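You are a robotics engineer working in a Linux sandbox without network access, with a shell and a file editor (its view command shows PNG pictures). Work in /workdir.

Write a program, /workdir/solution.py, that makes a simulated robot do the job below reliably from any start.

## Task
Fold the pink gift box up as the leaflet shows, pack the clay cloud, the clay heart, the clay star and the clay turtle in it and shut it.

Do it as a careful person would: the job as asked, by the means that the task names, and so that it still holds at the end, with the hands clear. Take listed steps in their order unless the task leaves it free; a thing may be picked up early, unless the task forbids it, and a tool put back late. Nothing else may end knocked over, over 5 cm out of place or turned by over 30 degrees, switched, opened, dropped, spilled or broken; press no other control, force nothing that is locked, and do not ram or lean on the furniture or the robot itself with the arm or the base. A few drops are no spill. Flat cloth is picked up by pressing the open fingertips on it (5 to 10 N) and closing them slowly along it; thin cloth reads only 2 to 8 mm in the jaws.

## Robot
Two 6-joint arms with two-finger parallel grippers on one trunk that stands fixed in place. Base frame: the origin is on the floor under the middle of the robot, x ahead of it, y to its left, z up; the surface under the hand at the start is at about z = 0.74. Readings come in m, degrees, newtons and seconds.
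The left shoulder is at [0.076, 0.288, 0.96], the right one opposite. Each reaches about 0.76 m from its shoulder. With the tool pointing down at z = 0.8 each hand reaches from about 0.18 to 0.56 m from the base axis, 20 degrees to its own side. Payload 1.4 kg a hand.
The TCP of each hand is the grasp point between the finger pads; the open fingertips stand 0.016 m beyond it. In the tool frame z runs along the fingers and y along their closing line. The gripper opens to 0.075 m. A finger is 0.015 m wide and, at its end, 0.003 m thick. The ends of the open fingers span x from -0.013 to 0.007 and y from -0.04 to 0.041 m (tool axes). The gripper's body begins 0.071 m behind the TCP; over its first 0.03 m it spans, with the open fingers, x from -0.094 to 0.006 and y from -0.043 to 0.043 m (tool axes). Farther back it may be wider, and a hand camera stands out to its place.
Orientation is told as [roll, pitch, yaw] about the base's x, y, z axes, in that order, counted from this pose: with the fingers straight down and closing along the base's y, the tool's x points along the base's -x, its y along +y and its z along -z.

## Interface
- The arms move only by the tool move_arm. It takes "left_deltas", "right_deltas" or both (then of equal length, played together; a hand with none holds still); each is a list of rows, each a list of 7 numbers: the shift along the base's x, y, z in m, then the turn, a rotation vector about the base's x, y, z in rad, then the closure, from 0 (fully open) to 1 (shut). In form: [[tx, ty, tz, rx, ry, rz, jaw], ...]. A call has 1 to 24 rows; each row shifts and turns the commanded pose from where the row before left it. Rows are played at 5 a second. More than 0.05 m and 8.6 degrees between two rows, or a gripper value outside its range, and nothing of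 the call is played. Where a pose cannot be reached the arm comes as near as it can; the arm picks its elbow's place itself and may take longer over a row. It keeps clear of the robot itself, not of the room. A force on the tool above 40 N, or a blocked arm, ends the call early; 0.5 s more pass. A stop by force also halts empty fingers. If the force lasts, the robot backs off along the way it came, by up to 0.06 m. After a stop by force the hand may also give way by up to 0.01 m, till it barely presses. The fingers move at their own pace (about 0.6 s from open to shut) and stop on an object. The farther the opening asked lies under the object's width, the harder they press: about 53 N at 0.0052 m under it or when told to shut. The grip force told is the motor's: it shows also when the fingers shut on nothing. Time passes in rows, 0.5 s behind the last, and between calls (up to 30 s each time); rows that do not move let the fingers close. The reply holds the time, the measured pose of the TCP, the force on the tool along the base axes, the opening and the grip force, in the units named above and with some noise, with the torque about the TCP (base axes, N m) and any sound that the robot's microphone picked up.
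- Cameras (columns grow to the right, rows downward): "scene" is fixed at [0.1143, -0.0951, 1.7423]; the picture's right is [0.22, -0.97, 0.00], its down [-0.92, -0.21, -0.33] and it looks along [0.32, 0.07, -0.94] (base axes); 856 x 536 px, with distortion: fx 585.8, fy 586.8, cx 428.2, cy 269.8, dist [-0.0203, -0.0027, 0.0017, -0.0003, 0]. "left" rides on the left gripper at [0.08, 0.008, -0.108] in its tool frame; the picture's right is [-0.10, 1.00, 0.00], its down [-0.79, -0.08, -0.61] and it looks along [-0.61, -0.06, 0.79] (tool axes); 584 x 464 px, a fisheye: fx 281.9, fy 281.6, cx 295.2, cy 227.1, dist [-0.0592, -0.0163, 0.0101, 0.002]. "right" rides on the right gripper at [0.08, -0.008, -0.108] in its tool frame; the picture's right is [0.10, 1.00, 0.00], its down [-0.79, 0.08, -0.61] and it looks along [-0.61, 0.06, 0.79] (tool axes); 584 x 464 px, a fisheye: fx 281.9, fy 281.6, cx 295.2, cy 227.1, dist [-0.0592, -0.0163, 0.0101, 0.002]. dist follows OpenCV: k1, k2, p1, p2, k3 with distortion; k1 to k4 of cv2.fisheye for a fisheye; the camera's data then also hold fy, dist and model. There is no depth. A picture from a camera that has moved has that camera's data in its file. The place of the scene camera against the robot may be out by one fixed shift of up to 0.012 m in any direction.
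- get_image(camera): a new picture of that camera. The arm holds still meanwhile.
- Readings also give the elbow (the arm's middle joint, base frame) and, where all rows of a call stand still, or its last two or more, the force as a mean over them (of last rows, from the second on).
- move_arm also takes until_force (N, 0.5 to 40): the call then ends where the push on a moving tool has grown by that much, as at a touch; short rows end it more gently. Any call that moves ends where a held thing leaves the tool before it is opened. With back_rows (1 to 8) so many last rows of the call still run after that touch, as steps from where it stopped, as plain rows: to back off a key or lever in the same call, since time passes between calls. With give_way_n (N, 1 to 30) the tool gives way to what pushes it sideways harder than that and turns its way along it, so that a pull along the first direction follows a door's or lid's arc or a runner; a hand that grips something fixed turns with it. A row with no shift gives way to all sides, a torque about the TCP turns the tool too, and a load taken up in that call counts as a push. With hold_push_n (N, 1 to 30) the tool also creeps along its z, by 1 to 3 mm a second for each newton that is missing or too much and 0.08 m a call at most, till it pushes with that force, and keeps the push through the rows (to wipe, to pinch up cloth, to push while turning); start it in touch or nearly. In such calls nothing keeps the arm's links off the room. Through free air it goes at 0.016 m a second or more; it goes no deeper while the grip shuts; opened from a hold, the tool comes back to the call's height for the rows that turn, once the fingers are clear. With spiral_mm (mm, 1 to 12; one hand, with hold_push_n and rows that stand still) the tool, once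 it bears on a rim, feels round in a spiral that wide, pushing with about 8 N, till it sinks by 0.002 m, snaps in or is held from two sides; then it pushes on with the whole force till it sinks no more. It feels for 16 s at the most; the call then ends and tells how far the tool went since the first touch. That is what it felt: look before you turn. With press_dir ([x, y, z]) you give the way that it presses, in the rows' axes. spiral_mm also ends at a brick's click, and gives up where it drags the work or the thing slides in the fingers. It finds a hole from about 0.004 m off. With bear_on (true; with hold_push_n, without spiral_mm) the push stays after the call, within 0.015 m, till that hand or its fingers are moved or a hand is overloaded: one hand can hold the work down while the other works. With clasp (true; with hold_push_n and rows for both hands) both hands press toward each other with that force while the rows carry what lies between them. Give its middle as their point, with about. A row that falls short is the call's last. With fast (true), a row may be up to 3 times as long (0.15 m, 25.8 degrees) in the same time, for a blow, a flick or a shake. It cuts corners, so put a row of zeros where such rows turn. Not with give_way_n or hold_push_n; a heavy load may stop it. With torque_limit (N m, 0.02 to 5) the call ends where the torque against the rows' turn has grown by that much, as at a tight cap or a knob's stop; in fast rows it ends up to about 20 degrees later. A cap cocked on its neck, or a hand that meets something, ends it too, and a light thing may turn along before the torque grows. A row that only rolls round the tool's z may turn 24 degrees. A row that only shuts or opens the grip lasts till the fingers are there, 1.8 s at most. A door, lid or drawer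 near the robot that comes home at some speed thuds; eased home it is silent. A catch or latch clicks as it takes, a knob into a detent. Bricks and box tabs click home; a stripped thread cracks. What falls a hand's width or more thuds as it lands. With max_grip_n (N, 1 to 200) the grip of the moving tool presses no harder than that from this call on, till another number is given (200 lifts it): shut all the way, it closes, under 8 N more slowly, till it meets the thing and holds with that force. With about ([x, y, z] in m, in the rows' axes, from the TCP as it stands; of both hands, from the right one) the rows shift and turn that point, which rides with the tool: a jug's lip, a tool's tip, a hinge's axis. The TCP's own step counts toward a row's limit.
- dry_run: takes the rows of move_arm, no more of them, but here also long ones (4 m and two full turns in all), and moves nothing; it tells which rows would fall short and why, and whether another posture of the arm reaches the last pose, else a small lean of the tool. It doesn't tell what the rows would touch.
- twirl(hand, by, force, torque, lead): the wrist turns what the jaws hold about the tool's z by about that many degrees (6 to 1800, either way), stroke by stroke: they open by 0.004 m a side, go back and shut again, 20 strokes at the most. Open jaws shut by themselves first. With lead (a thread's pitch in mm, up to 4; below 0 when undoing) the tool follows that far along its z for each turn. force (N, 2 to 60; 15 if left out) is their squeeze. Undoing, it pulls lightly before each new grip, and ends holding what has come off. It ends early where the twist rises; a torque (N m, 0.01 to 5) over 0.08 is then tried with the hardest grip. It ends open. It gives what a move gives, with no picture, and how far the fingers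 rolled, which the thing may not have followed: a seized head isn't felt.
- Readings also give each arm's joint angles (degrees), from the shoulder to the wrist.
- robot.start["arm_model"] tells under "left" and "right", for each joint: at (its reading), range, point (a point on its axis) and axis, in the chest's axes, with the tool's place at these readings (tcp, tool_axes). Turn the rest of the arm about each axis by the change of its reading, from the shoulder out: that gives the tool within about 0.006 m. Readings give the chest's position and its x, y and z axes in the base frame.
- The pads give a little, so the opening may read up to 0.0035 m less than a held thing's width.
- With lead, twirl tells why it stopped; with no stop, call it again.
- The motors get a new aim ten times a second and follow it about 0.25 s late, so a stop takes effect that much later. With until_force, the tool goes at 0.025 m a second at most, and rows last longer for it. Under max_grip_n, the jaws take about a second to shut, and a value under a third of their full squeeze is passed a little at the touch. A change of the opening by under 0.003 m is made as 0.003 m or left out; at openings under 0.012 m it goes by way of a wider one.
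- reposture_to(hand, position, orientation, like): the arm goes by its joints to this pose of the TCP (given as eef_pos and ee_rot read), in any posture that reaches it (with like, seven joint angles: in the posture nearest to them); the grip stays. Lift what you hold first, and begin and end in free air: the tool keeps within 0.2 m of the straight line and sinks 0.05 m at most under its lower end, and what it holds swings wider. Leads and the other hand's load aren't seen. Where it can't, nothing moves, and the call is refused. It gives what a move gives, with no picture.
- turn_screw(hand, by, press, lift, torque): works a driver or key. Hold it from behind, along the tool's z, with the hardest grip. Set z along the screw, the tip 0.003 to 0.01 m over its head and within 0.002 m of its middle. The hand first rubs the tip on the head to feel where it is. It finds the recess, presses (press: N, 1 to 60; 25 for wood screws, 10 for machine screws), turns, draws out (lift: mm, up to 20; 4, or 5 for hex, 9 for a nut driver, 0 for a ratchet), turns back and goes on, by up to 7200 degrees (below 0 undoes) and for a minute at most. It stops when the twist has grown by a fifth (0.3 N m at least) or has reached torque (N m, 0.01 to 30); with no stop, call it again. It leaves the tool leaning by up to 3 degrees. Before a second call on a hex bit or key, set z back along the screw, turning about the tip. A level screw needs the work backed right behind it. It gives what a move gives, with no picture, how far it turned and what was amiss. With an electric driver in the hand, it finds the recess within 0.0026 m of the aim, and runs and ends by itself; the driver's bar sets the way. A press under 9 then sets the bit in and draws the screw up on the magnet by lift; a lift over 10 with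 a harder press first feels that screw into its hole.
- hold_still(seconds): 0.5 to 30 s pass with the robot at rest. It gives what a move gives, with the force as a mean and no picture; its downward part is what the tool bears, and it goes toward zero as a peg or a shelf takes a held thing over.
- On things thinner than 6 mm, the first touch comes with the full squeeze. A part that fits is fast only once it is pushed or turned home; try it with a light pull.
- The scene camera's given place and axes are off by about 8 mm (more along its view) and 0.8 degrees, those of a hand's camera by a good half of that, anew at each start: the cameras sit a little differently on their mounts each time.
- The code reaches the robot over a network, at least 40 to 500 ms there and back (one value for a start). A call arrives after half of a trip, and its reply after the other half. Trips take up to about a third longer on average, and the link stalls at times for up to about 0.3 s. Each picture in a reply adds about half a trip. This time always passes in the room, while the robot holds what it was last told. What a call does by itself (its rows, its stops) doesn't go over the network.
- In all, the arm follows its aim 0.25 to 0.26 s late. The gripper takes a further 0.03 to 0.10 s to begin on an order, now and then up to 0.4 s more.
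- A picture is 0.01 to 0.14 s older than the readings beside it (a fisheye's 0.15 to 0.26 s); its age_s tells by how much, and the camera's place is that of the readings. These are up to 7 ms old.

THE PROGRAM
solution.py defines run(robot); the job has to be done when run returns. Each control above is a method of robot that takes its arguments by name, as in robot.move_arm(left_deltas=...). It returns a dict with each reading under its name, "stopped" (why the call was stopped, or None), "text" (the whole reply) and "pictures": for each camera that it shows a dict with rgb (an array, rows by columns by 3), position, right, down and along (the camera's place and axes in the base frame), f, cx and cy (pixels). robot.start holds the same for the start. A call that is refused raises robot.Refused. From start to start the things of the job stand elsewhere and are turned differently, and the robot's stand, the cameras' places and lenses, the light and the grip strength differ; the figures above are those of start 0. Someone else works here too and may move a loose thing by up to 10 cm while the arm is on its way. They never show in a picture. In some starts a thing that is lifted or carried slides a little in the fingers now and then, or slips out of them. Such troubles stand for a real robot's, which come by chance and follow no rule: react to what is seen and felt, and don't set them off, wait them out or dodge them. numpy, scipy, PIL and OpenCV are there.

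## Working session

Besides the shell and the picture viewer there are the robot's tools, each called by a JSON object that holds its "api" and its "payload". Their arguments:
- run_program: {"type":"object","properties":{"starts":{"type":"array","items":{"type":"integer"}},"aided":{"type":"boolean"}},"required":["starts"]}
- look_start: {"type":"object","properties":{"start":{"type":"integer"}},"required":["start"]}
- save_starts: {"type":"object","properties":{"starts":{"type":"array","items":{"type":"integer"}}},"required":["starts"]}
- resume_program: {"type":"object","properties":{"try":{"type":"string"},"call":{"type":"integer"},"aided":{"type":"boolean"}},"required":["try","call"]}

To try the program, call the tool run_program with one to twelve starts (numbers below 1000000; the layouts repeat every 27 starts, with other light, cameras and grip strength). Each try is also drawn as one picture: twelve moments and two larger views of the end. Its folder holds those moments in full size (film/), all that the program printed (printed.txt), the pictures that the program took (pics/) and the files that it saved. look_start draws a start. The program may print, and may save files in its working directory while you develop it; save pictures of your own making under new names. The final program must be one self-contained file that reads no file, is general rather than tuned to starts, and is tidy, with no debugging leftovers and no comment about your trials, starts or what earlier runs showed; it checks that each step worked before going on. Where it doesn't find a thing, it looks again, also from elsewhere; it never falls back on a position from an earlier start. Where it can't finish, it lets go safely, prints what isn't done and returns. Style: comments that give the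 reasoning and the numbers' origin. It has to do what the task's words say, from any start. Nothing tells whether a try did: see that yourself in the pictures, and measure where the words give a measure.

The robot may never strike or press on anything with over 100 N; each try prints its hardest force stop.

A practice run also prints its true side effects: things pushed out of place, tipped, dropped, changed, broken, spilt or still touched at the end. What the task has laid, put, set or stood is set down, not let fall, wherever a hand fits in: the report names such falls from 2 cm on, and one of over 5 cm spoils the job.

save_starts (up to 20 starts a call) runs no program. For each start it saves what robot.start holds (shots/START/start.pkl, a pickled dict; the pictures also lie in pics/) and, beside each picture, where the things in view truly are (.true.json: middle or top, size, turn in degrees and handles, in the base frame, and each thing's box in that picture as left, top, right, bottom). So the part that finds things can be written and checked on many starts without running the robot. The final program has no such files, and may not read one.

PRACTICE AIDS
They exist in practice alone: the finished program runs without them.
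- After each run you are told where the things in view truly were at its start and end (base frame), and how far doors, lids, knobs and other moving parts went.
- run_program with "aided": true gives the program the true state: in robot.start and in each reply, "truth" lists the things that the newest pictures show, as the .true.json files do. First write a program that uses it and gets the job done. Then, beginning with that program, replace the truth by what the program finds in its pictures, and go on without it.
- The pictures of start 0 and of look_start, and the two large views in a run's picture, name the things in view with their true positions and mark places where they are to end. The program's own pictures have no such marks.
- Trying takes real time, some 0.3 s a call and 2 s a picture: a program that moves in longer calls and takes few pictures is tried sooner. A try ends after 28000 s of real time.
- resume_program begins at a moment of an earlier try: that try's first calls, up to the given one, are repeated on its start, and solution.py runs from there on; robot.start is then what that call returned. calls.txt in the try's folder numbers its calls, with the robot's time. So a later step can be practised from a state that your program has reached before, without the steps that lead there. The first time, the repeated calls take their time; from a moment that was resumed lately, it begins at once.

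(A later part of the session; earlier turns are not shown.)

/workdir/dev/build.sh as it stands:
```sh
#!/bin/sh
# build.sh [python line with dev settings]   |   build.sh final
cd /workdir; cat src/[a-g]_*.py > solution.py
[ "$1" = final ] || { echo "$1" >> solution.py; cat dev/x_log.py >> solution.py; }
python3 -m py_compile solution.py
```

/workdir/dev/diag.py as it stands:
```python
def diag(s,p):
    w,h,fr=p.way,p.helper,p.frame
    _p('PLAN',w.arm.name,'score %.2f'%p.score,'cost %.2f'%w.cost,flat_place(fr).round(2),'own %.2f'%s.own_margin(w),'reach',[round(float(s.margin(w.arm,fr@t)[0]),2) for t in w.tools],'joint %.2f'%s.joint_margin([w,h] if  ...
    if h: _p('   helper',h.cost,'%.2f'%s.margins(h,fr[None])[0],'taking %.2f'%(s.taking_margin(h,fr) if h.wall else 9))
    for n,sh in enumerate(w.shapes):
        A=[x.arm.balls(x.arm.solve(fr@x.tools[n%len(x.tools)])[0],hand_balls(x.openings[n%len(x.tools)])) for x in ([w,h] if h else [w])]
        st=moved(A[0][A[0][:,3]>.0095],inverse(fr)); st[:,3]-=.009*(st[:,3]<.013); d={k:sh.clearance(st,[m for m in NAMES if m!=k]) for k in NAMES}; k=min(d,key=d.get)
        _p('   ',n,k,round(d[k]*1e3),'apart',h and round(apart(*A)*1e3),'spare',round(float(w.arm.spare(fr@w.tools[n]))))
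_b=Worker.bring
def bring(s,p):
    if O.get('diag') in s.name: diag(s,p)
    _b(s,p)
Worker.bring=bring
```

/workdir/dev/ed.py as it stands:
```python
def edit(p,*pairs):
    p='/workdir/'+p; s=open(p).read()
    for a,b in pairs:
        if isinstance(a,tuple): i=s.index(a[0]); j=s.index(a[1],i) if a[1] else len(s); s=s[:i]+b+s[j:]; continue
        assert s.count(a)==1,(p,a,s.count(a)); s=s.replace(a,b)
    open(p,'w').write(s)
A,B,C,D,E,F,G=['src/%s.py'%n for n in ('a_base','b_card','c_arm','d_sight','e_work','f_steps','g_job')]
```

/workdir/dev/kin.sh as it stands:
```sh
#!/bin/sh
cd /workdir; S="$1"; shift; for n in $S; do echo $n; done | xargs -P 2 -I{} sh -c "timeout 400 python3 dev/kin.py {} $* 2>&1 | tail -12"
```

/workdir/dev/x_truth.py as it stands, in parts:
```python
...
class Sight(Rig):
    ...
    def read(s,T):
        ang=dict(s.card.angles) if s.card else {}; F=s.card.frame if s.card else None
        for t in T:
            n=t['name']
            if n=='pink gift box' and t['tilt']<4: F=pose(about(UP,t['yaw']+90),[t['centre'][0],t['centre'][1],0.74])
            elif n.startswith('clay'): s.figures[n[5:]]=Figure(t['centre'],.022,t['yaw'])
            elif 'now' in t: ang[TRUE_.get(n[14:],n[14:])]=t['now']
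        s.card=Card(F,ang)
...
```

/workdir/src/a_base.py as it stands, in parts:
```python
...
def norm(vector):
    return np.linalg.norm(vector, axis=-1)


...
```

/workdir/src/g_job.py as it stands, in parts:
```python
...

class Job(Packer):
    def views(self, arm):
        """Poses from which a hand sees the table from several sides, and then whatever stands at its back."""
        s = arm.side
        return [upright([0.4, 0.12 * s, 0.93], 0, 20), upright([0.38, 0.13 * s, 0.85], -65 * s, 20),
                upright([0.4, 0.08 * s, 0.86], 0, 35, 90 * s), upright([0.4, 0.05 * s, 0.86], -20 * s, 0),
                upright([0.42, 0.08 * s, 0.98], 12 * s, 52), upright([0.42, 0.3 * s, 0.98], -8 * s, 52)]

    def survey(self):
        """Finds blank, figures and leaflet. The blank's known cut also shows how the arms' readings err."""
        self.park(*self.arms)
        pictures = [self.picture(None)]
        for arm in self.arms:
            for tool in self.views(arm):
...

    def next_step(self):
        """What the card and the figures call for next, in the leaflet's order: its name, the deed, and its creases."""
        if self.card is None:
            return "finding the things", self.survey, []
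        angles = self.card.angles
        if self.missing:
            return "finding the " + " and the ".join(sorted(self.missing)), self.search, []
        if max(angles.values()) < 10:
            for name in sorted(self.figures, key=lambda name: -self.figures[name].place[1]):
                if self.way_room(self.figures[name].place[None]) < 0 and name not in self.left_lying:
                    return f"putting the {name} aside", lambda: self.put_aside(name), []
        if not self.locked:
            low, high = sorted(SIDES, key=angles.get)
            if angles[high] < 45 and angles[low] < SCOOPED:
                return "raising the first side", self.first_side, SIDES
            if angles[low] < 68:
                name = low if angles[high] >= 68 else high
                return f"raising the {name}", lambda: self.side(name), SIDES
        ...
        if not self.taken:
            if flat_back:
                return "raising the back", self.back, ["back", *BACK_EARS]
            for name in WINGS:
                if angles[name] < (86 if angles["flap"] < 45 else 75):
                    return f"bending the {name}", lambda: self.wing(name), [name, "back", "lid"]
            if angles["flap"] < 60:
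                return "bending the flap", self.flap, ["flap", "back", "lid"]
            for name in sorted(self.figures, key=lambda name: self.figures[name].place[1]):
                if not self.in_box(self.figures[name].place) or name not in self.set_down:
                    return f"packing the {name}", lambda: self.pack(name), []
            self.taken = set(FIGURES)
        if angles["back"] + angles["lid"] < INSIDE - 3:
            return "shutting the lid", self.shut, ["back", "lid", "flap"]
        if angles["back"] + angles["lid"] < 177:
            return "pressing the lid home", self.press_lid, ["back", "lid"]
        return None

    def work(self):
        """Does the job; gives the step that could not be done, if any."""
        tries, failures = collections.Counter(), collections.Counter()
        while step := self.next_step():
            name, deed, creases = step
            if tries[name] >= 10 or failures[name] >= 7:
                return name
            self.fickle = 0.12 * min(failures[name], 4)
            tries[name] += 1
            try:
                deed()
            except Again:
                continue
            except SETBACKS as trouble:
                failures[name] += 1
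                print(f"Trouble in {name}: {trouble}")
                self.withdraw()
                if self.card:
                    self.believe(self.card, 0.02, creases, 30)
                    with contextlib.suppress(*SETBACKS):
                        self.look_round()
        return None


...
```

View /workdir/shots/14/pics/000_scene.png

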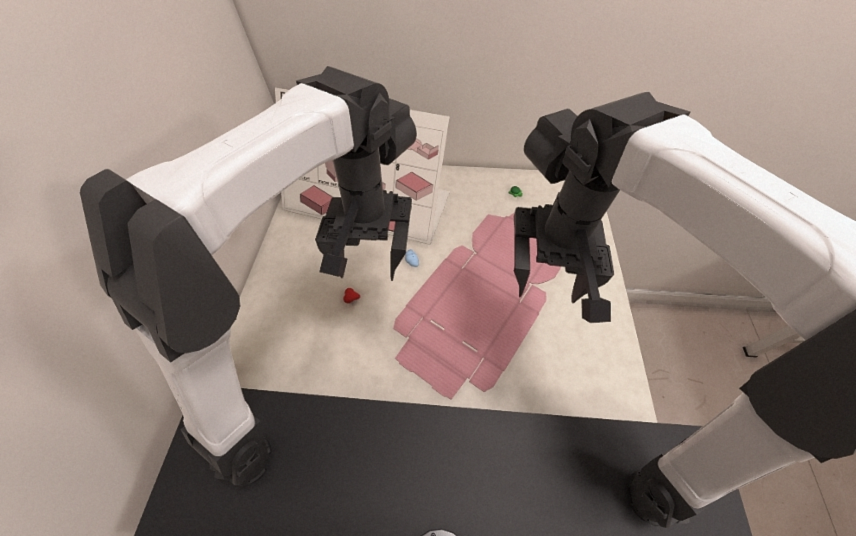

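```bash
cd /workdir; cat > /tmp/e1.py <<'E'
exec(open('/workdir/dev/ed.py').read())
edit(G,
('''            for name in sorted(self.figures, key=lambda name: -self.figures[name].place[1]):
                if self.way_room''','''            for name in self.in_turn("putting the {} aside", -1):
                if self.way_room'''),
('''            for name in sorted(self.figures, key=lambda name: self.figures[name].place[1]):
''','''            for name in self.in_turn("packing the {}", 1):
'''),
('''    def next_step(self):
''','''    def in_turn(self, step, way):
        """The figures in their order along y. One that lies far out or is hard to get may need the others gone first."""
        def rank(name):
            place = self.figures[name].place
            far = min(norm((place - arm.chain.foot)[:2]) for arm in self.arms) > 0.6
            return self.failures[step.format(name)] // 2, far, way * place[1]

        return sorted(self.figures, key=rank)

    def next_step(self):
'''),
('''        tries, failures = collections.Counter(), collections.Counter()
''','''        tries, failures = collections.Counter(), self.failures
'''),
('''class Job(Packer):
''','''class Job(Packer):
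    def __init__(self, robot):
        super().__init__(robot)
        self.failures = collections.Counter()  # by the name of the step

'''))
E
python3 /tmp/e1.py; awk 'length>120{print FILENAME":"FNR": "$0}' src/*.py; sleep 150; cat /tmp/kinC.txt | tail -n +3 | cut -c1-400; cat /tmp/kinB.txt | tail -n +12 | cut -c1-400; pgrep -f kin.py
```

```text
src/g_job.py:319:         """The figures in their order along y. One that lies far out or is hard to get may need the others gone first."""
84 ok 208s robot 1246s <t r0.29 l44 ro17 b22> putuas pustas pustas <h r0.53 l52 ro-0 b8> puheas puheas rafisi:0.68 rafisi:1.00 ralesi:0.79 fo4ea:0.55 fo3ea:0.51 fo2ea:0.34 fo1ea:0.45 rafr:0.43 rofrov:0.74 raba:0.63 belewi:0.11 beriwi:0.29 befl:0.85 <c r0.60 l36 ro-0 b22> pacl:0.77 past pahe patu shli:-0.32
57 ok 209s robot 1246s <t r0.29 l44 ro17 b22> putuas pustas <h r0.53 l52 ro-0 b8> puheas puheas rafisi:0.70 rafisi:1.00 ralesi:0.59 fo4ea:0.46 fo3ea:0.49 fo2ea:0.28 fo1ea:0.46 rafr:0.58 rofrov:0.77 raba:0.61 belewi:0.28 beriwi:0.34 befl:0.73 patu:0.83 <c r0.60 l36 ro-0 b22> <c r0.56 l32 ro-0 b22> <c r0.50 l40 ro-16 b22> pacl:0.72 past pahe shli:-0.33
21 ok 139s robot 1102s puheas puclas pustas pustas putuas putuas rafisi:0.94 ralesi:0.43 fo4ea:0.57 fo3ea:0.52 fo2ea:0.02 fo1ea:0.13 rafr:0.42 rofrov:0.55 raba:0.75 belewi:0.62 beriwi:0.43 befl:0.74 patu:0.88 pacl pahe past shli:-0.47
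19 ok 160s robot 1069s puclas putuas putuas pustas pustas rafisi:0.93 rarisi:0.86 fo4ea:0.57 fo3ea:0.39 fo2ea:0.51 fo1ea:0.40 rafr:0.48 rofrov:0.80 raba:0.75 belewi:0.62 beriwi:0.43 befl:0.83 pahe:0.89 pacl past patu shli:-0.49
5 ok 243s robot 1028s puheas putuas putuas pustas pustas rafisi:0.92 rarisi:0.84 fo4ea:0.56 fo3ea:0.56 fo2ea:0.38 fo1ea:0.49 rafr:0.58 rofrov:0.76 raba:0.78 belewi:0.61 beriwi:0.40 befl:0.81 pacl:0.89 pahe patu past shli:-0.45
17 ok 182s robot 1115s puclas puheas pustas pustas putuas putuas rafisi:0.31 rarisi:0.92 fo4ea:0.59 fo3ea:0.62 fo2ea:-0.08 fo1ea:0.16 rafr:0.36 rofrov:0.44 raba:0.74 belewi:0.36 beriwi:0.46 befl:0.81 pahe:0.88 patu pacl past shli:-0.43
24 ok 132s robot 1203s puclas puheas pustas pustas pustas <t r0.57 l32 ro-0 b22> putuas putuas putuas [there is no room for the right hand] rafisi:-0.03 rafisi:0.84 ralesi:0.83 fo4ea:0.67 fo3ea:0.65 fo2ea:0.22 fo1ea:0.41 rafr:0.42 rofrov:0.29 raba:0.70 belewi:0.38 beriwi:0.47 befl:0.82 pahe:0.87 pacl past patu shli:-0.29
```

```bash
cd /workdir; python3 - <<'E'
exec(open('/workdir/dev/ed.py').read())
edit(G,('"""The figures in their order along y. One that lies far out or is hard to get may need the others gone first."""','"""The figures in their order along y; one that is far out or hard to get may need the others gone first."""'))
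E
cat dev/tj.sh; dev/kin.sh "41 14 8 2 68 11 15 20 23 9 13 16 18 25" stop=ears | sed 's/<[^>]*>/D/g'; dev/tj.sh "19" stop=first 2>&1 | tail -12 | cut -c1-200
```

```text
#!/bin/sh
# tj.sh "starts" opts : twin runs, two at a time
cd /workdir; S="$1"; shift; for n in $S; do echo $n; done | xargs -P 2 -I{} sh -c "timeout 540 python dev/tj.py {} $* > /tmp/o{}.txt 2>&1; cat /tmp/o{}.txt | tail -5"
14 ok 8s robot 350s puheas puclas D pustas pustas D D putuas putuas rafisi:1.00 rarisi:0.86
41 ok 9s robot 352s puheas puclas D pustas pustas D D putuas putuas rafisi:0.94 rarisi:0.87
8 ok 7s robot 310s puclas D pustas pustas D putuas putuas rafisi:1.00 rarisi:0.83
2 ok 6s robot 318s puheas puclas putuas putuas D pustas pustas rafisi:0.91 rarisi:0.89
11 ok 6s robot 320s puclas D pustas pustas D putuas putuas rafisi:0.92 ralesi:0.61
68 ok 7s robot 358s puheas puclas D pustas pustas D D putuas putuas rafisi:1.00 rarisi:0.87
15 ok 7s robot 297s puheas putuas putuas D pustas pustas rafisi:0.94 ralesi:0.85
20 ok 8s robot 323s puclas puheas pustas pustas D D putuas putuas rafisi:1.00 rarisi:0.91
9 ok 7s robot 327s puclas D puheas putuas putuas D pustas pustas rafisi:0.93 ralesi:0.86
23 ok 8s robot 313s puheas puclas pustas pustas D putuas putuas rafisi:0.80 rarisi:0.89
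13 ok 4s robot 261s puheas pustas pustas putuas putuas rafisi:0.92 ralesi:0.82
16 ok 7s robot 269s puclas putuas putuas pustas pustas rafisi:0.90 ralesi:0.86
18 ok 6s robot 301s puclas puheas D pustas pustas putuas putuas rafisi:0.94 ralesi:0.85
25 ok 6s robot 315s puheas puclas D pustas pustas putuas putuas rafisi:0.92 ralesi:0.85
```

```bash
cd /workdir; cat /tmp/o19.txt; cat dev/tj.py | head -40; ls -t /tmp/*.txt | head -5
```

```text
"""whole job in the twin, with rendered pictures: tj.py START [k=v ...]"""
import sys,time
exec(open('/workdir/dev/twin.py').read())
import pickle as pk
for _f in ('c_arm','d_sight','e_work','f_steps','g_job'): exec(compile(open(f'/workdir/src/{_f}.py').read(),_f,'exec'))
exec(open('/workdir/dev/x_truth.py').read().split('\n')[5])
N=int(sys.argv[1]); O=dict(a.split('=') for a in sys.argv[2:]); os.makedirs(f'/tmp/tw{N}',exist_ok=True)
SAVE=f'/tmp/tw{N}/'; LOG=SAVE+'log.txt'; open(LOG,'w'); GUARD=O.get('guard','0')=='1'
STOP=lambda s,r,name: O.get('stop','#') in name or r.clock>float(O.get('t',2000))
exec(compile(open('/workdir/dev/x_log.py').read(),'x_log','exec'))
RAYS={}
def render(s,cam,p):
    v=View(p); h,w=p['rgb'].shape[:2]; m,d=s.m,s.d
    if cam not in RAYS: RAYS[cam]=v.rays(np.stack(np.meshgrid(np.arange(w),np.arange(h)),-1).reshape(-1,2))
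    F=v.frame@shift([.005,-.006,.008]) if cam=='scene' else s.frame(cam)@s.mount_true[cam]
    r=np.ascontiguousarray(RAYS[cam]@F[:3,:3].T); ids=np.zeros(len(r),'int32'); dist=np.zeros(len(r)); nr=np.zeros(3*len(r))
        if m.geom(g).name.endswith(('cam','stalk')): m.geom(g).group=3 if m.geom(g).name.startswith(cam) else 0
    mujoco.mj_multiRay(m,d,F[:3,3].copy(),r.ravel(),np.array([1,1,1,0,1,1],'uint8'),True,-1,ids,dist,nr,len(r),5); nr=nr.reshape(-1,3)
    col=np.full((m.ngeom+1,3),35.); col[-1]=120; col[m.geom('table').id]=200,190,172; card=np.zeros(m.ngeom+1,bool)
    for k in NAMES+['tab1','tab-1']: col[m.geom(k).id]=175,112,118; card[m.geom(k).id]=True
    for k in FIG: col[m.geom(k).id]=FIG[k][1]
    c=col[ids]; z=d.xmat[m.geom_bodyid[ids]].reshape(-1,3,3)[:,:,2]; edge=card[ids]&(np.abs(dot(z,nr))<.5)
    # creases are round and pink
    b=m.geom_bodyid[ids[edge]]; loc=np.einsum('nji,nj->ni',d.xmat[b].reshape(-1,3,3),F[:3,3]+r[edge]*dist[edge,None]+.001*nr[edge]-d.xpos[b])
    edge[np.flatnonzero(edge)[np.any([q.holds(loc) for q in PANELS.values()],0)]]=False
    c[edge]=110,100,92; c*=(.7+.3*nr@unit([-.2,.2,.9]))[:,None]
    if cam!='scene': c[RAYS[cam][:,2]<np.cos(1.1)]=0
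    return (cv2.GaussianBlur(c.reshape(h,w,3),(0,0),.6)+s.rng.normal(size=(h,w,3))*2).clip(0,255).astype('uint8')
def find_leaflet(s,P):
    a,b=np.array(LEAF[N%27]).reshape(2,2); d=unit(b-a); A=np.array([[d[1],-d[0]],d]); s.leaflet=A,np.array([A@a-.015,A@b+[.15,.015]]); return np.array([[*a,0],[*b,0]])
Sight.find_leaflet=find_leaflet
W=Twin(N,err=float(O.get('err',2)),stiff=float(O.get('stiff',1)),mu=float(O.get('mu',.4))); W.render=render
_n=Job.next_step
def next_step(s):
    if W.hits: log('  HITS',W.hits); W.hits={}
    return _n(s)
Job.next_step=next_step
t0=time.time(); run(W); log('wall %.0f'%(time.time()-t0),'peak %.0f'%W.peak,W.angles(),{k:apply(inverse(W.frame()),W.frame(k)[:3,3]).round(3).tolist() for k in FIG})
pk.dump(W.film,open(SAVE+'film.pkl','wb'))
/tmp/o19.txt
/tmp/kinB.txt
/tmp/kinC.txt
/tmp/kinA.txt
/tmp/kin_bg.txt
```

```bash
cd /workdir; grep -v "look\|rebase" /tmp/tw19/log.txt | cut -c1-200 | tail -22; dev/build.sh final; cp -r src /tmp/src_068; wc solution.py; grep -n "print\|open(" solution.py
```

```text
STEP 71 t=111 putting the turtle aside
   grasp 80 turtle left rel 11 lean 0 tilt None at [-4.  -1.6  5. ] tipz 1.0 op 31.2 g 12
      then 31.2 g 12
      then 31.2 g 12
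  state [ 0.349  0.018 -3.029] 
  figs heart [338 320][0 0] star [ 475 -173][-4  0] turtle [339 407][ 0 -2] cloud [266 409][ 1 -3]
STEP 87 t=142 putting the star aside
   grasp 95 star right rel 93 lean 0 tilt None at [-7.1 -0.8  5.2] tipz -1.8 op 36.5 g 12
      then 36.5 g 12
      then 36.4 g 12
  state [ 0.35   0.019 -2.906] 
  figs heart [338 320][0 0] star [314  60][0 1] turtle [339 407][ 0 -2] cloud [266 409][ 1 -3]
STEP 103 t=174 putting the star aside
   grasp 112 star left rel 151 lean 0 tilt None at [-5.  -2.2  4.9] tipz 0.9 op 38.2 g 12
      then 38.2 g 12
      then 38.2 g 12
  state [ 0.349  0.019 -2.875] 
  figs heart [338 320][0 0] star [414 407][ 0 -3] turtle [339 407][ 0 -2] cloud [266 409][ 1 -3]
STEP 119 t=205 raising the first side
DEV STOP before raising the first side
   at 119 [('work', 374), ('next_step', 37), ('next2', 176), ('next_step', 138)]
wall 49 peak 11 {'front': -0.0, 'rim': 0.0, 'inner': 0.0, 'back': 0.0, 'lid': -0.0, 'flap': 0.0, 'left side': 0.0, 'left front ear': 0.1, 'left back ear': 0.1, 'left wing': 0.1, 'right side': 0.0, 'ri
  2589  17395 142053 solution.py
1094:                # The lid's outside bears a print.
1110:        """Triangulates its print, and gives those points. It stands like a tent, 0.4 m wide; it counts as a block."""
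1146:        printed = fitting[fitting.sum(1).argmax()]
1147:        low, high = along[printed].min(), along[printed].max()
1150:        return best[printed]
2475:    def bounds(self, printed):
2476:        """Room and table go at least as far to the left as the things on it, and the leaflet's print."""
2478:        left = max(*figures + 0.06, *printed[:, 1], *rims + 0.03)
2572:                print(f"Trouble in {name}: {trouble}")
2589:    print(f"Not done: {undone}, and what follows it." if undone else "The box is folded, packed and shut.")
```

{"api": "run_program", "payload": {"starts": [81,82,83,84,87,88,89,91,93,95,96,98]}}

```text
start 81: the program ran to its end; ended at 1528 s after 685 calls; force stops 0; side effects: none; picture: runs/068_start81/film.png
truly, at the start (base frame, m): pink gift box middle [0.353, -0.079, 0.741], turned -87.0 degrees; clay cloud middle [0.467, 0.232, 0.749], turned -117.0 degrees; pink gift box inside top [0.354, -0.079, 0.743], turned -87.0 degrees; clay heart middle [0.505, 0.09, 0.749], turned -57.0 degrees; clay star middle [0.49, -0.348, 0.749], turned -131.0 degrees; clay turtle middle [0.666, -0.236, 0.749], turned 84.0 degrees; pink gift box right side middle [0.357, -0.181, 0.741], turned to -0.0 degrees (shut 90.0, open 0.0); pink gift box right front ear middle [0.25, -0.186, 0.741], turned to -0.0 degrees (shut 90.0, open 0.0); pink gift box right back ear middle [0.464, -0.176, 0.741], turned to 0.0 degrees (shut 90.0, open 0.0); pink gift box left front ear middle [0.241, 0.018, 0.741], turned to -0.0 degrees (shut 90.0, open 0.0); pink gift box front wall middle [0.245, -0.084, 0.741], turned to -0.0 degrees (shut 90.0, open 0.0); pink gift box left side middle [0.348, 0.023, 0.741], turned to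 -0.0 degrees (shut 90.0, open 0.0); pink gift box wall top middle [0.217, -0.085, 0.741], turned to -0.0 degrees (shut 90.0, open 0.0); pink gift box back wall middle [0.46, -0.074, 0.741], turned to -0.0 degrees (shut 90.0, open 0.0); pink gift box inner wall middle [0.188, -0.087, 0.741], turned to 0.0 degrees (shut 90.0, open 0.0); pink gift box right lid wing middle [0.569, -0.161, 0.741], turned to 0.0 degrees (shut 90.0, open 0.0)
truly, at the end (base frame, m): pink gift box middle [0.401, -0.063, 0.741], turned -137.0 degrees; pink gift box right lid wing middle [0.352, -0.114, 0.773], turned to 92.2 degrees (shut 90.0, open 0.0); pink gift box right side middle [0.345, -0.115, 0.767], turned to 89.6 degrees (shut 90.0, open 0.0); pink gift box lid middle [0.406, -0.068, 0.793], turned to 92.3 degrees (shut 90.0, open 0.0); pink gift box back wall middle [0.458, -0.123, 0.767], turned to 87.5 degrees (shut 90.0, open 0.0); pink gift box wall top middle [0.347, -0.006, 0.793], turned to 88.3 degrees (shut 90.0, open 0.0); pink gift box lid flap middle [0.353, -0.012, 0.772], turned to 87.4 degrees (shut 90.0, open 0.0); pink gift box inner wall middle [0.35, -0.008, 0.768], turned to 90.9 degrees (shut 90.0, open 0.0); pink gift box front wall middle [0.345, -0.003, 0.767], turned to 89.4 degrees (shut 90.0, open 0.0); pink gift box left side middle [0.457, -0.01, 0.767], turned to 90.3 degrees (shut 90.0, open 0.0); box leaflet middle [0.68, 0.284, 0.873], turned -91.0 degrees
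truly, parts that move: pink gift box right side turns from 90 (shut) to 0 (open) degrees: -0 at the start, -0.3 to 149.1 on the way, 89.6 at the end; pink gift box right front ear turns from 90 (shut) to 0 (open) degrees: -0 at the start, -30.1 to 141.9 on the way, 89.6 at the end; pink gift box right back ear turns from 90 (shut) to 0 (open) degrees: 0 at the start, -30.6 to 152.2 on the way, 89.4 at the end; pink gift box left front ear turns from 90 (shut) to 0 (open) degrees: -0 at the start, -31.6 to 142.1 on the way, 89.6 at the end; pink gift box front wall turns from 90 (shut) to 0 (open) degrees: -0 at the start, -4.4 to 90.6 on the way, 89.4 at the end; pink gift box left side turns from 90 (shut) to 0 (open) degrees: -0 at the start, -0 to 149.5 on the way, 90.3 at the end; pink gift box wall top turns from 90 (shut) to 0 (open) degrees: -0 at the start, -1.4 to 97.5 on the way, 88.3 at the end; pink gift box back wall turns from 90 (shut) to 0 (open) degrees: -0 at the start, -0 to 90.5 on the way, 87.5 at the end
Trouble in putting the star aside: stopped in row 3 (left hand): the held thing left the tool; the commanded pose is now the measured one
The box is folded, packed and shut.

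start 82: the program ran to its end; ended at 1420 s after 684 calls; force stops 0; side effects: none; picture: runs/068_start82/film.png
truly, at the start (base frame, m): pink gift box middle [0.334, -0.034, 0.741], turned -106.0 degrees; clay cloud middle [0.365, 0.286, 0.749], turned -68.0 degrees; pink gift box inside top [0.335, -0.034, 0.743], turned -106.0 degrees; clay heart middle [0.432, 0.156, 0.749], turned 53.0 degrees; clay star middle [0.586, -0.293, 0.749], turned 86.0 degrees; clay turtle middle [0.5, -0.25, 0.749], turned -169.0 degrees; pink gift box left side middle [0.361, 0.064, 0.741], turned to -0.0 degrees (shut 90.0, open 0.0); pink gift box left front ear middle [0.257, 0.093, 0.741], turned to -0.0 degrees (shut 90.0, open 0.0); pink gift box front wall middle [0.23, -0.005, 0.741], turned to -0.0 degrees (shut 90.0, open 0.0); pink gift box wall top middle [0.202, 0.002, 0.741], turned to -0.0 degrees (shut 90.0, open 0.0); pink gift box left back ear middle [0.464, 0.036, 0.741], turned to 0.0 degrees (shut 90.0, open 0.0); pink gift box inner wall middle [0.175, 0.01, 0.741], turned to 0.0 degrees (shut 90.0, open 0.0); pink gift box back wall middle [0.437, -0.063, 0.741], turned to -0.0 degrees (shut 90.0, open 0.0); pink gift box right side middle [0.306, -0.132, 0.741], turned to -0.0 degrees (shut 90.0, open 0.0); pink gift box right front ear middle [0.203, -0.104, 0.741], turned to -0.0 degrees (shut 90.0, open 0.0); pink gift box left lid wing middle [0.563, -0.003, 0.741], turned to 0.0 degrees (shut 90.0, open 0.0)
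truly, at the end (base frame, m): pink gift box right side middle [0.317, -0.103, 0.767], turned to 90.8 degrees (shut 90.0, open 0.0); pink gift box right lid wing middle [0.324, -0.102, 0.77], turned to 92.1 degrees (shut 90.0, open 0.0); pink gift box lid middle [0.374, -0.051, 0.79], turned to 94.4 degrees (shut 90.0, open 0.0); pink gift box back wall middle [0.429, -0.102, 0.767], turned to 87.7 degrees (shut 90.0, open 0.0); pink gift box wall top middle [0.31, 0.007, 0.793], turned to 85.8 degrees (shut 90.0, open 0.0); pink gift box front wall middle [0.308, 0.009, 0.767], turned to 89.5 degrees (shut 90.0, open 0.0); pink gift box inner wall middle [0.313, 0.004, 0.768], turned to 93.4 degrees (shut 90.0, open 0.0); pink gift box lid flap middle [0.317, 0.001, 0.766], turned to 85.4 degrees (shut 90.0, open 0.0); pink gift box left side middle [0.42, 0.01, 0.767], turned to 89.8 degrees (shut 90.0, open 0.0); box leaflet middle [0.65, 0.285, 0.873], turned -101.0 degrees
truly, parts that move: pink gift box left side turns from 90 (shut) to 0 (open) degrees: -0 at the start, -0.2 to 146.5 on the way, 89.8 at the end; pink gift box left front ear turns from 90 (shut) to 0 (open) degrees: -0 at the start, -27.9 to 141.7 on the way, 89.6 at the end; pink gift box front wall turns from 90 (shut) to 0 (open) degrees: -0 at the start, -11.5 to 91.3 on the way, 89.5 at the end; pink gift box wall top turns from 90 (shut) to 0 (open) degrees: -0 at the start, -3.8 to 97.1 on the way, 85.8 at the end; pink gift box left back ear turns from 90 (shut) to 0 (open) degrees: 0 at the start, -27.9 to 150 on the way, 89.5 at the end; pink gift box inner wall turns from 90 (shut) to 0 (open) degrees: 0 at the start, -2.7 to 111 on the way, 93.4 at the end; pink gift box back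 wall turns from 90 (shut) to 0 (open) degrees: -0 at the start, -1.2 to 90.5 on the way, 87.7 at the end; pink gift box right side turns from 90 (shut) to 0 (open) degrees: -0 at the start, -0 to 147.9 on the way, 90.8 at the end
Trouble in raising the first side: the blank slips off the finger
Trouble in raising the front: the right hand has no hold of the card
The box is folded, packed and shut.

start 83: the program ran to its end; ended at 1742 s after 771 calls; force stops 2, the hardest at 40 N; side effects: none; picture: runs/068_start83/film.png
truly, at the start (base frame, m): pink gift box middle [0.339, -0.055, 0.741], turned -101.0 degrees; clay cloud middle [0.514, 0.209, 0.749], turned 104.0 degrees; pink gift box inside top [0.341, -0.055, 0.743], turned -101.0 degrees; clay heart middle [0.359, 0.214, 0.749], turned -60.0 degrees; clay star middle [0.741, -0.218, 0.749], turned 155.0 degrees; clay turtle middle [0.514, -0.263, 0.749], turned -30.0 degrees; pink gift box left side middle [0.359, 0.046, 0.741], turned to -0.0 degrees (shut 90.0, open 0.0); pink gift box left front ear middle [0.254, 0.066, 0.741], turned to -0.0 degrees (shut 90.0, open 0.0); pink gift box front wall middle [0.234, -0.034, 0.741], turned to -0.0 degrees (shut 90.0, open 0.0); pink gift box left back ear middle [0.464, 0.025, 0.741], turned to 0.0 degrees (shut 90.0, open 0.0); pink gift box wall top middle [0.206, -0.028, 0.741], turned to -0.0 degrees (shut 90.0, open 0.0); pink gift box inner wall middle [0.178, -0.023, 0.741], turned to 0.0 degrees (shut 90.0, open 0.0); pink gift box right side middle [0.32, -0.155, 0.741], turned to -0.0 degrees (shut 90.0, open 0.0); pink gift box right front ear middle [0.214, -0.134, 0.741], turned to -0.0 degrees (shut 90.0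, open 0.0); pink gift box back wall middle [0.445, -0.075, 0.741], turned to -0.0 degrees (shut 90.0, open 0.0); pink gift box right back ear middle [0.425, -0.175, 0.741], turned to 0.0 degrees (shut 90.0, open 0.0)
truly, at the end (base frame, m): pink gift box right side middle [0.335, -0.13, 0.767], turned to 90.3 degrees (shut 90.0, open 0.0); pink gift box right lid wing middle [0.342, -0.131, 0.769], turned to 91.0 degrees (shut 90.0, open 0.0); pink gift box lid middle [0.396, -0.083, 0.789], turned to 94.8 degrees (shut 90.0, open 0.0); pink gift box back wall middle [0.448, -0.138, 0.767], turned to 87.7 degrees (shut 90.0, open 0.0); pink gift box wall top middle [0.337, -0.021, 0.793], turned to 85.1 degrees (shut 90.0, open 0.0); pink gift box lid flap middle [0.342, -0.027, 0.765], turned to 85.0 degrees (shut 90.0, open 0.0); pink gift box inner wall middle [0.339, -0.024, 0.768], turned to 94.0 degrees (shut 90.0, open 0.0); pink gift box front wall middle [0.334, -0.018, 0.767], turned to 89.5 degrees (shut 90.0, open 0.0); pink gift box left side middle [0.446, -0.025, 0.767], turned to 90.6 degrees (shut 90.0, open 0.0)
truly, parts that move: pink gift box left side turns from 90 (shut) to 0 (open) degrees: -0 at the start, -0 to 149.1 on the way, 90.6 at the end; pink gift box left front ear turns from 90 (shut) to 0 (open) degrees: -0 at the start, -29.9 to 141.6 on the way, 89.6 at the end; pink gift box front wall turns from 90 (shut) to 0 (open) degrees: -0 at the start, -1.6 to 90.8 on the way, 89.5 at the end; pink gift box left back ear turns from 90 (shut) to 0 (open) degrees: 0 at the start, -30.3 to 150.8 on the way, 89.5 at the end; pink gift box wall top turns from 90 (shut) to 0 (open) degrees: -0 at the start, -0.9 to 96.9 on the way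, 85.1 at the end; pink gift box inner wall turns from 90 (shut) to 0 (open) degrees: 0 at the start, -0.9 to 110 on the way, 94 at the end; pink gift box right side turns from 90 (shut) to 0 (open) degrees: -0 at the start, -0 to 147.3 on the way, 90.3 at the end; pink gift box right front ear turns from 90 (shut) to 0 (open) degrees: -0 at the start, -25.2 to 141.9 on the way, 89.6 at the end
Trouble in raising the first side: the blank slips off the finger
Trouble in packing the turtle: stopped in row 1 (left hand): the held thing left the tool; the commanded pose is now the measured one
Trouble in shutting the lid: the right hand cannot reach that far
The box is folded, packed and shut.

start 84: the program ran to its end; ended at 309 s after 187 calls; force stops 0; side effects: none; picture: runs/068_start84/film.png
truly, at the start (base frame, m): pink gift box middle [0.416, -0.057, 0.741], turned 170.0 degrees; clay cloud middle [0.644, 0.155, 0.749], turned 78.0 degrees; pink gift box inside top [0.416, -0.059, 0.743], turned 170.0 degrees; clay heart middle [0.587, -0.27, 0.749], turned -73.0 degrees; clay star middle [0.262, -0.202, 0.749], turned -92.0 degrees; clay turtle middle [0.22, -0.063, 0.749], turned 86.0 degrees; pink gift box right front ear middle [0.334, 0.066, 0.741], turned to -0.0 degrees (shut 90.0, open 0.0); pink gift box right side middle [0.316, -0.04, 0.741], turned to -0.0 degrees (shut 90.0, open 0.0); pink gift box front wall middle [0.435, 0.048, 0.741], turned to -0.0 degrees (shut 90.0, open 0.0); pink gift box wall top middle [0.44, 0.077, 0.741], turned to -0.0 degrees (shut 90.0, open 0.0); pink gift box right back ear middle [0.298, -0.145, 0.741], turned to 0.0 degrees (shut 90.0, open 0.0); pink gift box inner wall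 middle [0.445, 0.105, 0.741], turned to 0.0 degrees (shut 90.0, open 0.0); pink gift box right lid wing middle [0.29, -0.251, 0.741], turned to 0.0 degrees (shut 90.0, open 0.0); pink gift box back wall middle [0.398, -0.163, 0.741], turned to -0.0 degrees (shut 90.0, open 0.0); pink gift box lid middle [0.381, -0.264, 0.741], turned to 0.0 degrees (shut 90.0, open 0.0); pink gift box left front ear middle [0.535, 0.031, 0.741], turned to -0.0 degrees (shut 90.0, open 0.0)
truly, at the end (base frame, m): pink gift box middle [0.414, -0.056, 0.742], turned 170.0 degrees; clay cloud middle [0.644, 0.155, 0.749], turned 78.0 degrees; pink gift box inside top [0.414, -0.058, 0.743], turned 170.0 degrees; clay heart middle [0.587, -0.27, 0.749], turned -73.0 degrees; clay star middle [0.294, 0.16, 0.749], turned -48.0 degrees; clay turtle middle [0.235, -0.336, 0.749], turned -40.0 degrees; pink gift box right lid wing middle [0.287, -0.25, 0.742], turned to 0.0 degrees (shut 90.0, open 0.0); pink gift box lid flap middle [0.361, -0.358, 0.742], turned to -0.0 degrees (shut 90.0, open 0.0); pink gift box lid middle [0.378, -0.262, 0.742], turned to 0.0 degrees (shut 90.0, open 0.0); pink gift box right back ear middle [0.295, -0.144, 0.742], turned to 0.1 degrees (shut 90.0, open 0.0); pink gift box back wall middle [0.396, -0.162, 0.742], turned to -0.0 degrees (shut 90.0, open 0.0); pink gift box left lid wing middle [0.467, -0.281, 0.742], turned to 0.0 degrees (shut 90.0, open 0.0); pink gift box right front ear middle [0.332, 0.067, 0.742], turned to 0.0 degrees (shut 90.0, open 0.0); pink gift box left back ear middle [0.496, -0.179, 0.742], turned to 0.0 degrees (shut 90.0, open 0.0); pink gift box right side middle [0.314, -0.038, 0.742], turned to -0.0 degrees (shut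 90.0, open 0.0); pink gift box inner wall middle [0.443, 0.106, 0.742], turned to -0.0 degrees (shut 90.0, open 0.0)
truly, parts that move: pink gift box right front ear turns from 90 (shut) to 0 (open) degrees: -0 at the start, -0 to -0 on the way, 0 at the end; pink gift box right side turns from 90 (shut) to 0 (open) degrees: -0 at the start, -0 to -0 on the way, -0 at the end; pink gift box front wall turns from 90 (shut) to 0 (open) degrees: -0 at the start, -0 to -0 on the way, -0 at the end; pink gift box wall top turns from 90 (shut) to 0 (open) degrees: -0 at the start, -0 to -0 on the way, -0 at the end; pink gift box right back ear turns from 90 (shut) to 0 (open) degrees: 0 at the start, 0 to 0.1 on the way, 0.1 at the end; pink gift box inner wall turns from 90 (shut) to 0 (open) degrees: 0 at the start, 0 to 0 on the way, -0 at the end; pink gift box right lid wing turns from 90 (shut) to 0 (open) degrees: 0 at the start, 0 to 0 on the way, 0 at the end; pink gift box back wall turns from 90 (shut) to 0 (open) degrees: -0 at the start, -0 to -0 on the way, -0 at the end
Trouble in putting the turtle aside: stopped in row 3 (right hand): the held thing left the tool; the commanded pose is now the measured one
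Trouble in putting the heart aside: no way to reach the heart
Trouble in putting the heart aside: no way to reach the heart
Trouble in putting the heart aside: no way to reach the heart
Trouble in putting the heart aside: no way to reach the heart
Trouble in putting the heart aside: no way to reach the heart
Trouble in putting the heart aside: no way to reach the heart
Trouble in putting the heart aside: no way to reach the heart
Not done: putting the heart aside, and what follows it.

start 87: the program ran to its end; ended at 1381 s after 610 calls; force stops 0; side effects: none; picture: runs/068_start87/film.png
truly, at the start (base frame, m): pink gift box middle [0.41, -0.146, 0.741], turned -101.0 degrees; clay cloud middle [0.503, 0.07, 0.749], turned -137.0 degrees; pink gift box inside top [0.412, -0.147, 0.743], turned -101.0 degrees; clay heart middle [0.493, 0.162, 0.749], turned 46.0 degrees; clay star middle [0.595, -0.347, 0.749], turned 174.0 degrees; clay turtle middle [0.474, -0.352, 0.749], turned -176.0 degrees; pink gift box right side middle [0.39, -0.246, 0.741], turned to -0.0 degrees (shut 90.0, open 0.0); pink gift box left front ear middle [0.325, -0.025, 0.741], turned to -0.0 degrees (shut 90.0, open 0.0); pink gift box right front ear middle [0.285, -0.225, 0.741], turned to -0.0 degrees (shut 90.0, open 0.0); pink gift box inner wall middle [0.249, -0.114, 0.741], turned to 0.0 degrees (shut 90.0, open 0.0); pink gift box right back ear middle [0.495, -0.267, 0.741], turned to 0.0 degrees (shut 90.0, open 0.0); pink gift box wall top middle [0.277, -0.119, 0.741], turned to -0.0 degrees (shut 90.0, open 0.0); pink gift box front wall middle [0.305, -0.125, 0.741], turned to -0.0 degrees (shut 90.0, open 0.0); pink gift box left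 side middle [0.431, -0.046, 0.741], turned to -0.0 degrees (shut 90.0, open 0.0); pink gift box back wall middle [0.516, -0.168, 0.741], turned to -0.0 degrees (shut 90.0, open 0.0); pink gift box right lid wing middle [0.6, -0.278, 0.741], turned to 0.0 degrees (shut 90.0, open 0.0)
truly, at the end (base frame, m): pink gift box wall top middle [0.294, -0.057, 0.793], turned to 89.5 degrees (shut 90.0, open 0.0); pink gift box left side middle [0.31, 0.051, 0.767], turned to 89.7 degrees (shut 90.0, open 0.0); pink gift box left lid wing middle [0.317, 0.05, 0.769], turned to 92.5 degrees (shut 90.0, open 0.0); pink gift box front wall middle [0.291, -0.059, 0.767], turned to 89.4 degrees (shut 90.0, open 0.0); pink gift box inner wall middle [0.297, -0.055, 0.767], turned to 89.7 degrees (shut 90.0, open 0.0); pink gift box lid flap middle [0.3, -0.052, 0.765], turned to 85.3 degrees (shut 90.0, open 0.0); pink gift box right side middle [0.402, -0.071, 0.767], turned to 90.3 degrees (shut 90.0, open 0.0); pink gift box right lid wing middle [0.403, -0.064, 0.769], turned to 92.0 degrees (shut 90.0, open 0.0); pink gift box back wall middle [0.422, 0.04, 0.767], turned to 87.9 degrees (shut 90.0, open 0.0); pink gift box lid middle [0.362, -0.006, 0.789], turned to 94.5 degrees (shut 90.0, open 0.0)
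truly, parts that move: pink gift box right side turns from 90 (shut) to 0 (open) degrees: -0 at the start, -0.2 to 148.4 on the way, 90.3 at the end; pink gift box left front ear turns from 90 (shut) to 0 (open) degrees: -0 at the start, -13.5 to 140.7 on the way, 89.6 at the end; pink gift box right front ear turns from 90 (shut) to 0 (open) degrees: -0 at the start, -27.8 to 139.6 on the way, 89.6 at the end; pink gift box inner wall turns from 90 (shut) to 0 (open) degrees: 0 at the start, 0 to 110.9 on the way, 89.7 at the end; pink gift box right back ear turns from 90 (shut) to 0 (open) degrees: 0 at the start, -27.9 to 151 on the way, 89.5 at the end; pink gift box wall top turns from 90 (shut) to 0 (open) degrees: -0 at the start, -0 to 97.6 on the way, 89.5 at the end; pink gift box front wall turns from 90 (shut) to 0 (open) degrees: -0 at the start, -5.3 to 91.6 on the way, 89.4 at the end; pink gift box left side turns from 90 (shut) to 0 (open) degrees: -0 at the start, -0 to 141.1 on the way, 89.7 at the end
The box is folded, packed and shut.

start 88: the program ran to its end; ended at 1547 s after 637 calls; force stops 0; side effects: none; picture: runs/068_start88/film.png
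truly, at the start (base frame, m): pink gift box middle [0.335, -0.003, 0.741], turned -127.0 degrees; clay cloud middle [0.517, 0.167, 0.749], turned -125.0 degrees; pink gift box inside top [0.336, -0.004, 0.743], turned -127.0 degrees; clay heart middle [0.41, 0.205, 0.749], turned -56.0 degrees; clay star middle [0.319, -0.287, 0.749], turned -116.0 degrees; clay turtle middle [0.531, -0.312, 0.749], turned -20.0 degrees; pink gift box left front ear middle [0.309, 0.143, 0.741], turned to -0.0 degrees (shut 90.0, open 0.0); pink gift box left side middle [0.396, 0.079, 0.741], turned to -0.0 degrees (shut 90.0, open 0.0); pink gift box front wall middle [0.248, 0.061, 0.741], turned to -0.0 degrees (shut 90.0, open 0.0); pink gift box wall top middle [0.225, 0.078, 0.741], turned to -0.0 degrees (shut 90.0, open 0.0); pink gift box inner wall middle [0.202, 0.095, 0.741], turned to 0.0 degrees (shut 90.0, open 0.0); pink gift box right back ear middle [0.359, -0.149, 0.741], turned to 0.0 degrees (shut 90.0, open 0.0); pink gift box left back ear middle [0.481, 0.015, 0.741], turned to 0.0 degrees (shut 90.0, open 0.0); pink gift box right front ear middle [0.187, -0.021, 0.741], turned to -0.0 degrees (shut 90.0, open 0.0); pink gift box right side middle [0.274, -0.085, 0.741], turned to -0.0 degrees (shut 90.0, open 0.0); pink gift box back wall middle [0.421, -0.067, 0.741], turned to -0.0 degrees (shut 90.0, open 0.0)
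truly, at the end (base frame, m): pink gift box inside top [0.374, 0.001, 0.743], turned -133.0 degrees; pink gift box wall top middle [0.316, 0.056, 0.793], turned to 90.2 degrees (shut 90.0, open 0.0); pink gift box right side middle [0.321, -0.053, 0.767], turned to 90.5 degrees (shut 90.0, open 0.0); pink gift box right lid wing middle [0.327, -0.053, 0.769], turned to 92.3 degrees (shut 90.0, open 0.0); pink gift box front wall middle [0.313, 0.058, 0.767], turned to 89.4 degrees (shut 90.0, open 0.0); pink gift box inner wall middle [0.318, 0.053, 0.767], turned to 89.0 degrees (shut 90.0, open 0.0); pink gift box lid flap middle [0.322, 0.05, 0.765], turned to 85.0 degrees (shut 90.0, open 0.0); pink gift box back wall middle [0.433, -0.054, 0.767], turned to 87.7 degrees (shut 90.0, open 0.0); pink gift box left side middle [0.425, 0.058, 0.767], turned to 89.9 degrees (shut 90.0, open 0.0); pink gift box left lid wing middle [0.425, 0.051, 0.769], turned to 92.0 degrees (shut 90.0, open 0.0); pink gift box lid middle [0.378, -0.003, 0.789], turned to 94.8 degrees (shut 90.0, open 0.0)
truly, parts that move: pink gift box left front ear turns from 90 (shut) to 0 (open) degrees: -0 at the start, -31.4 to 141.1 on the way, 89.6 at the end; pink gift box left side turns from 90 (shut) to 0 (open) degrees: -0 at the start, -0.4 to 149.5 on the way, 89.9 at the end; pink gift box front wall turns from 90 (shut) to 0 (open) degrees: -0 at the start, -4.5 to 91.6 on the way, 89.4 at the end; pink gift box wall top turns from 90 (shut) to 0 (open) degrees: -0 at the start, -1.7 to 97.8 on the way, 90.2 at the end; pink gift box inner wall turns from 90 (shut) to 0 (open) degrees: 0 at the start, -1.3 to 108.1 on the way, 89 at the end; pink gift box right back ear turns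 from 90 (shut) to 0 (open) degrees: 0 at the start, -15.1 to 151.4 on the way, 89.5 at the end; pink gift box left back ear turns from 90 (shut) to 0 (open) degrees: 0 at the start, -31.9 to 151.3 on the way, 89.5 at the end; pink gift box right front ear turns from 90 (shut) to 0 (open) degrees: -0 at the start, -14.9 to 140.5 on the way, 89.6 at the end
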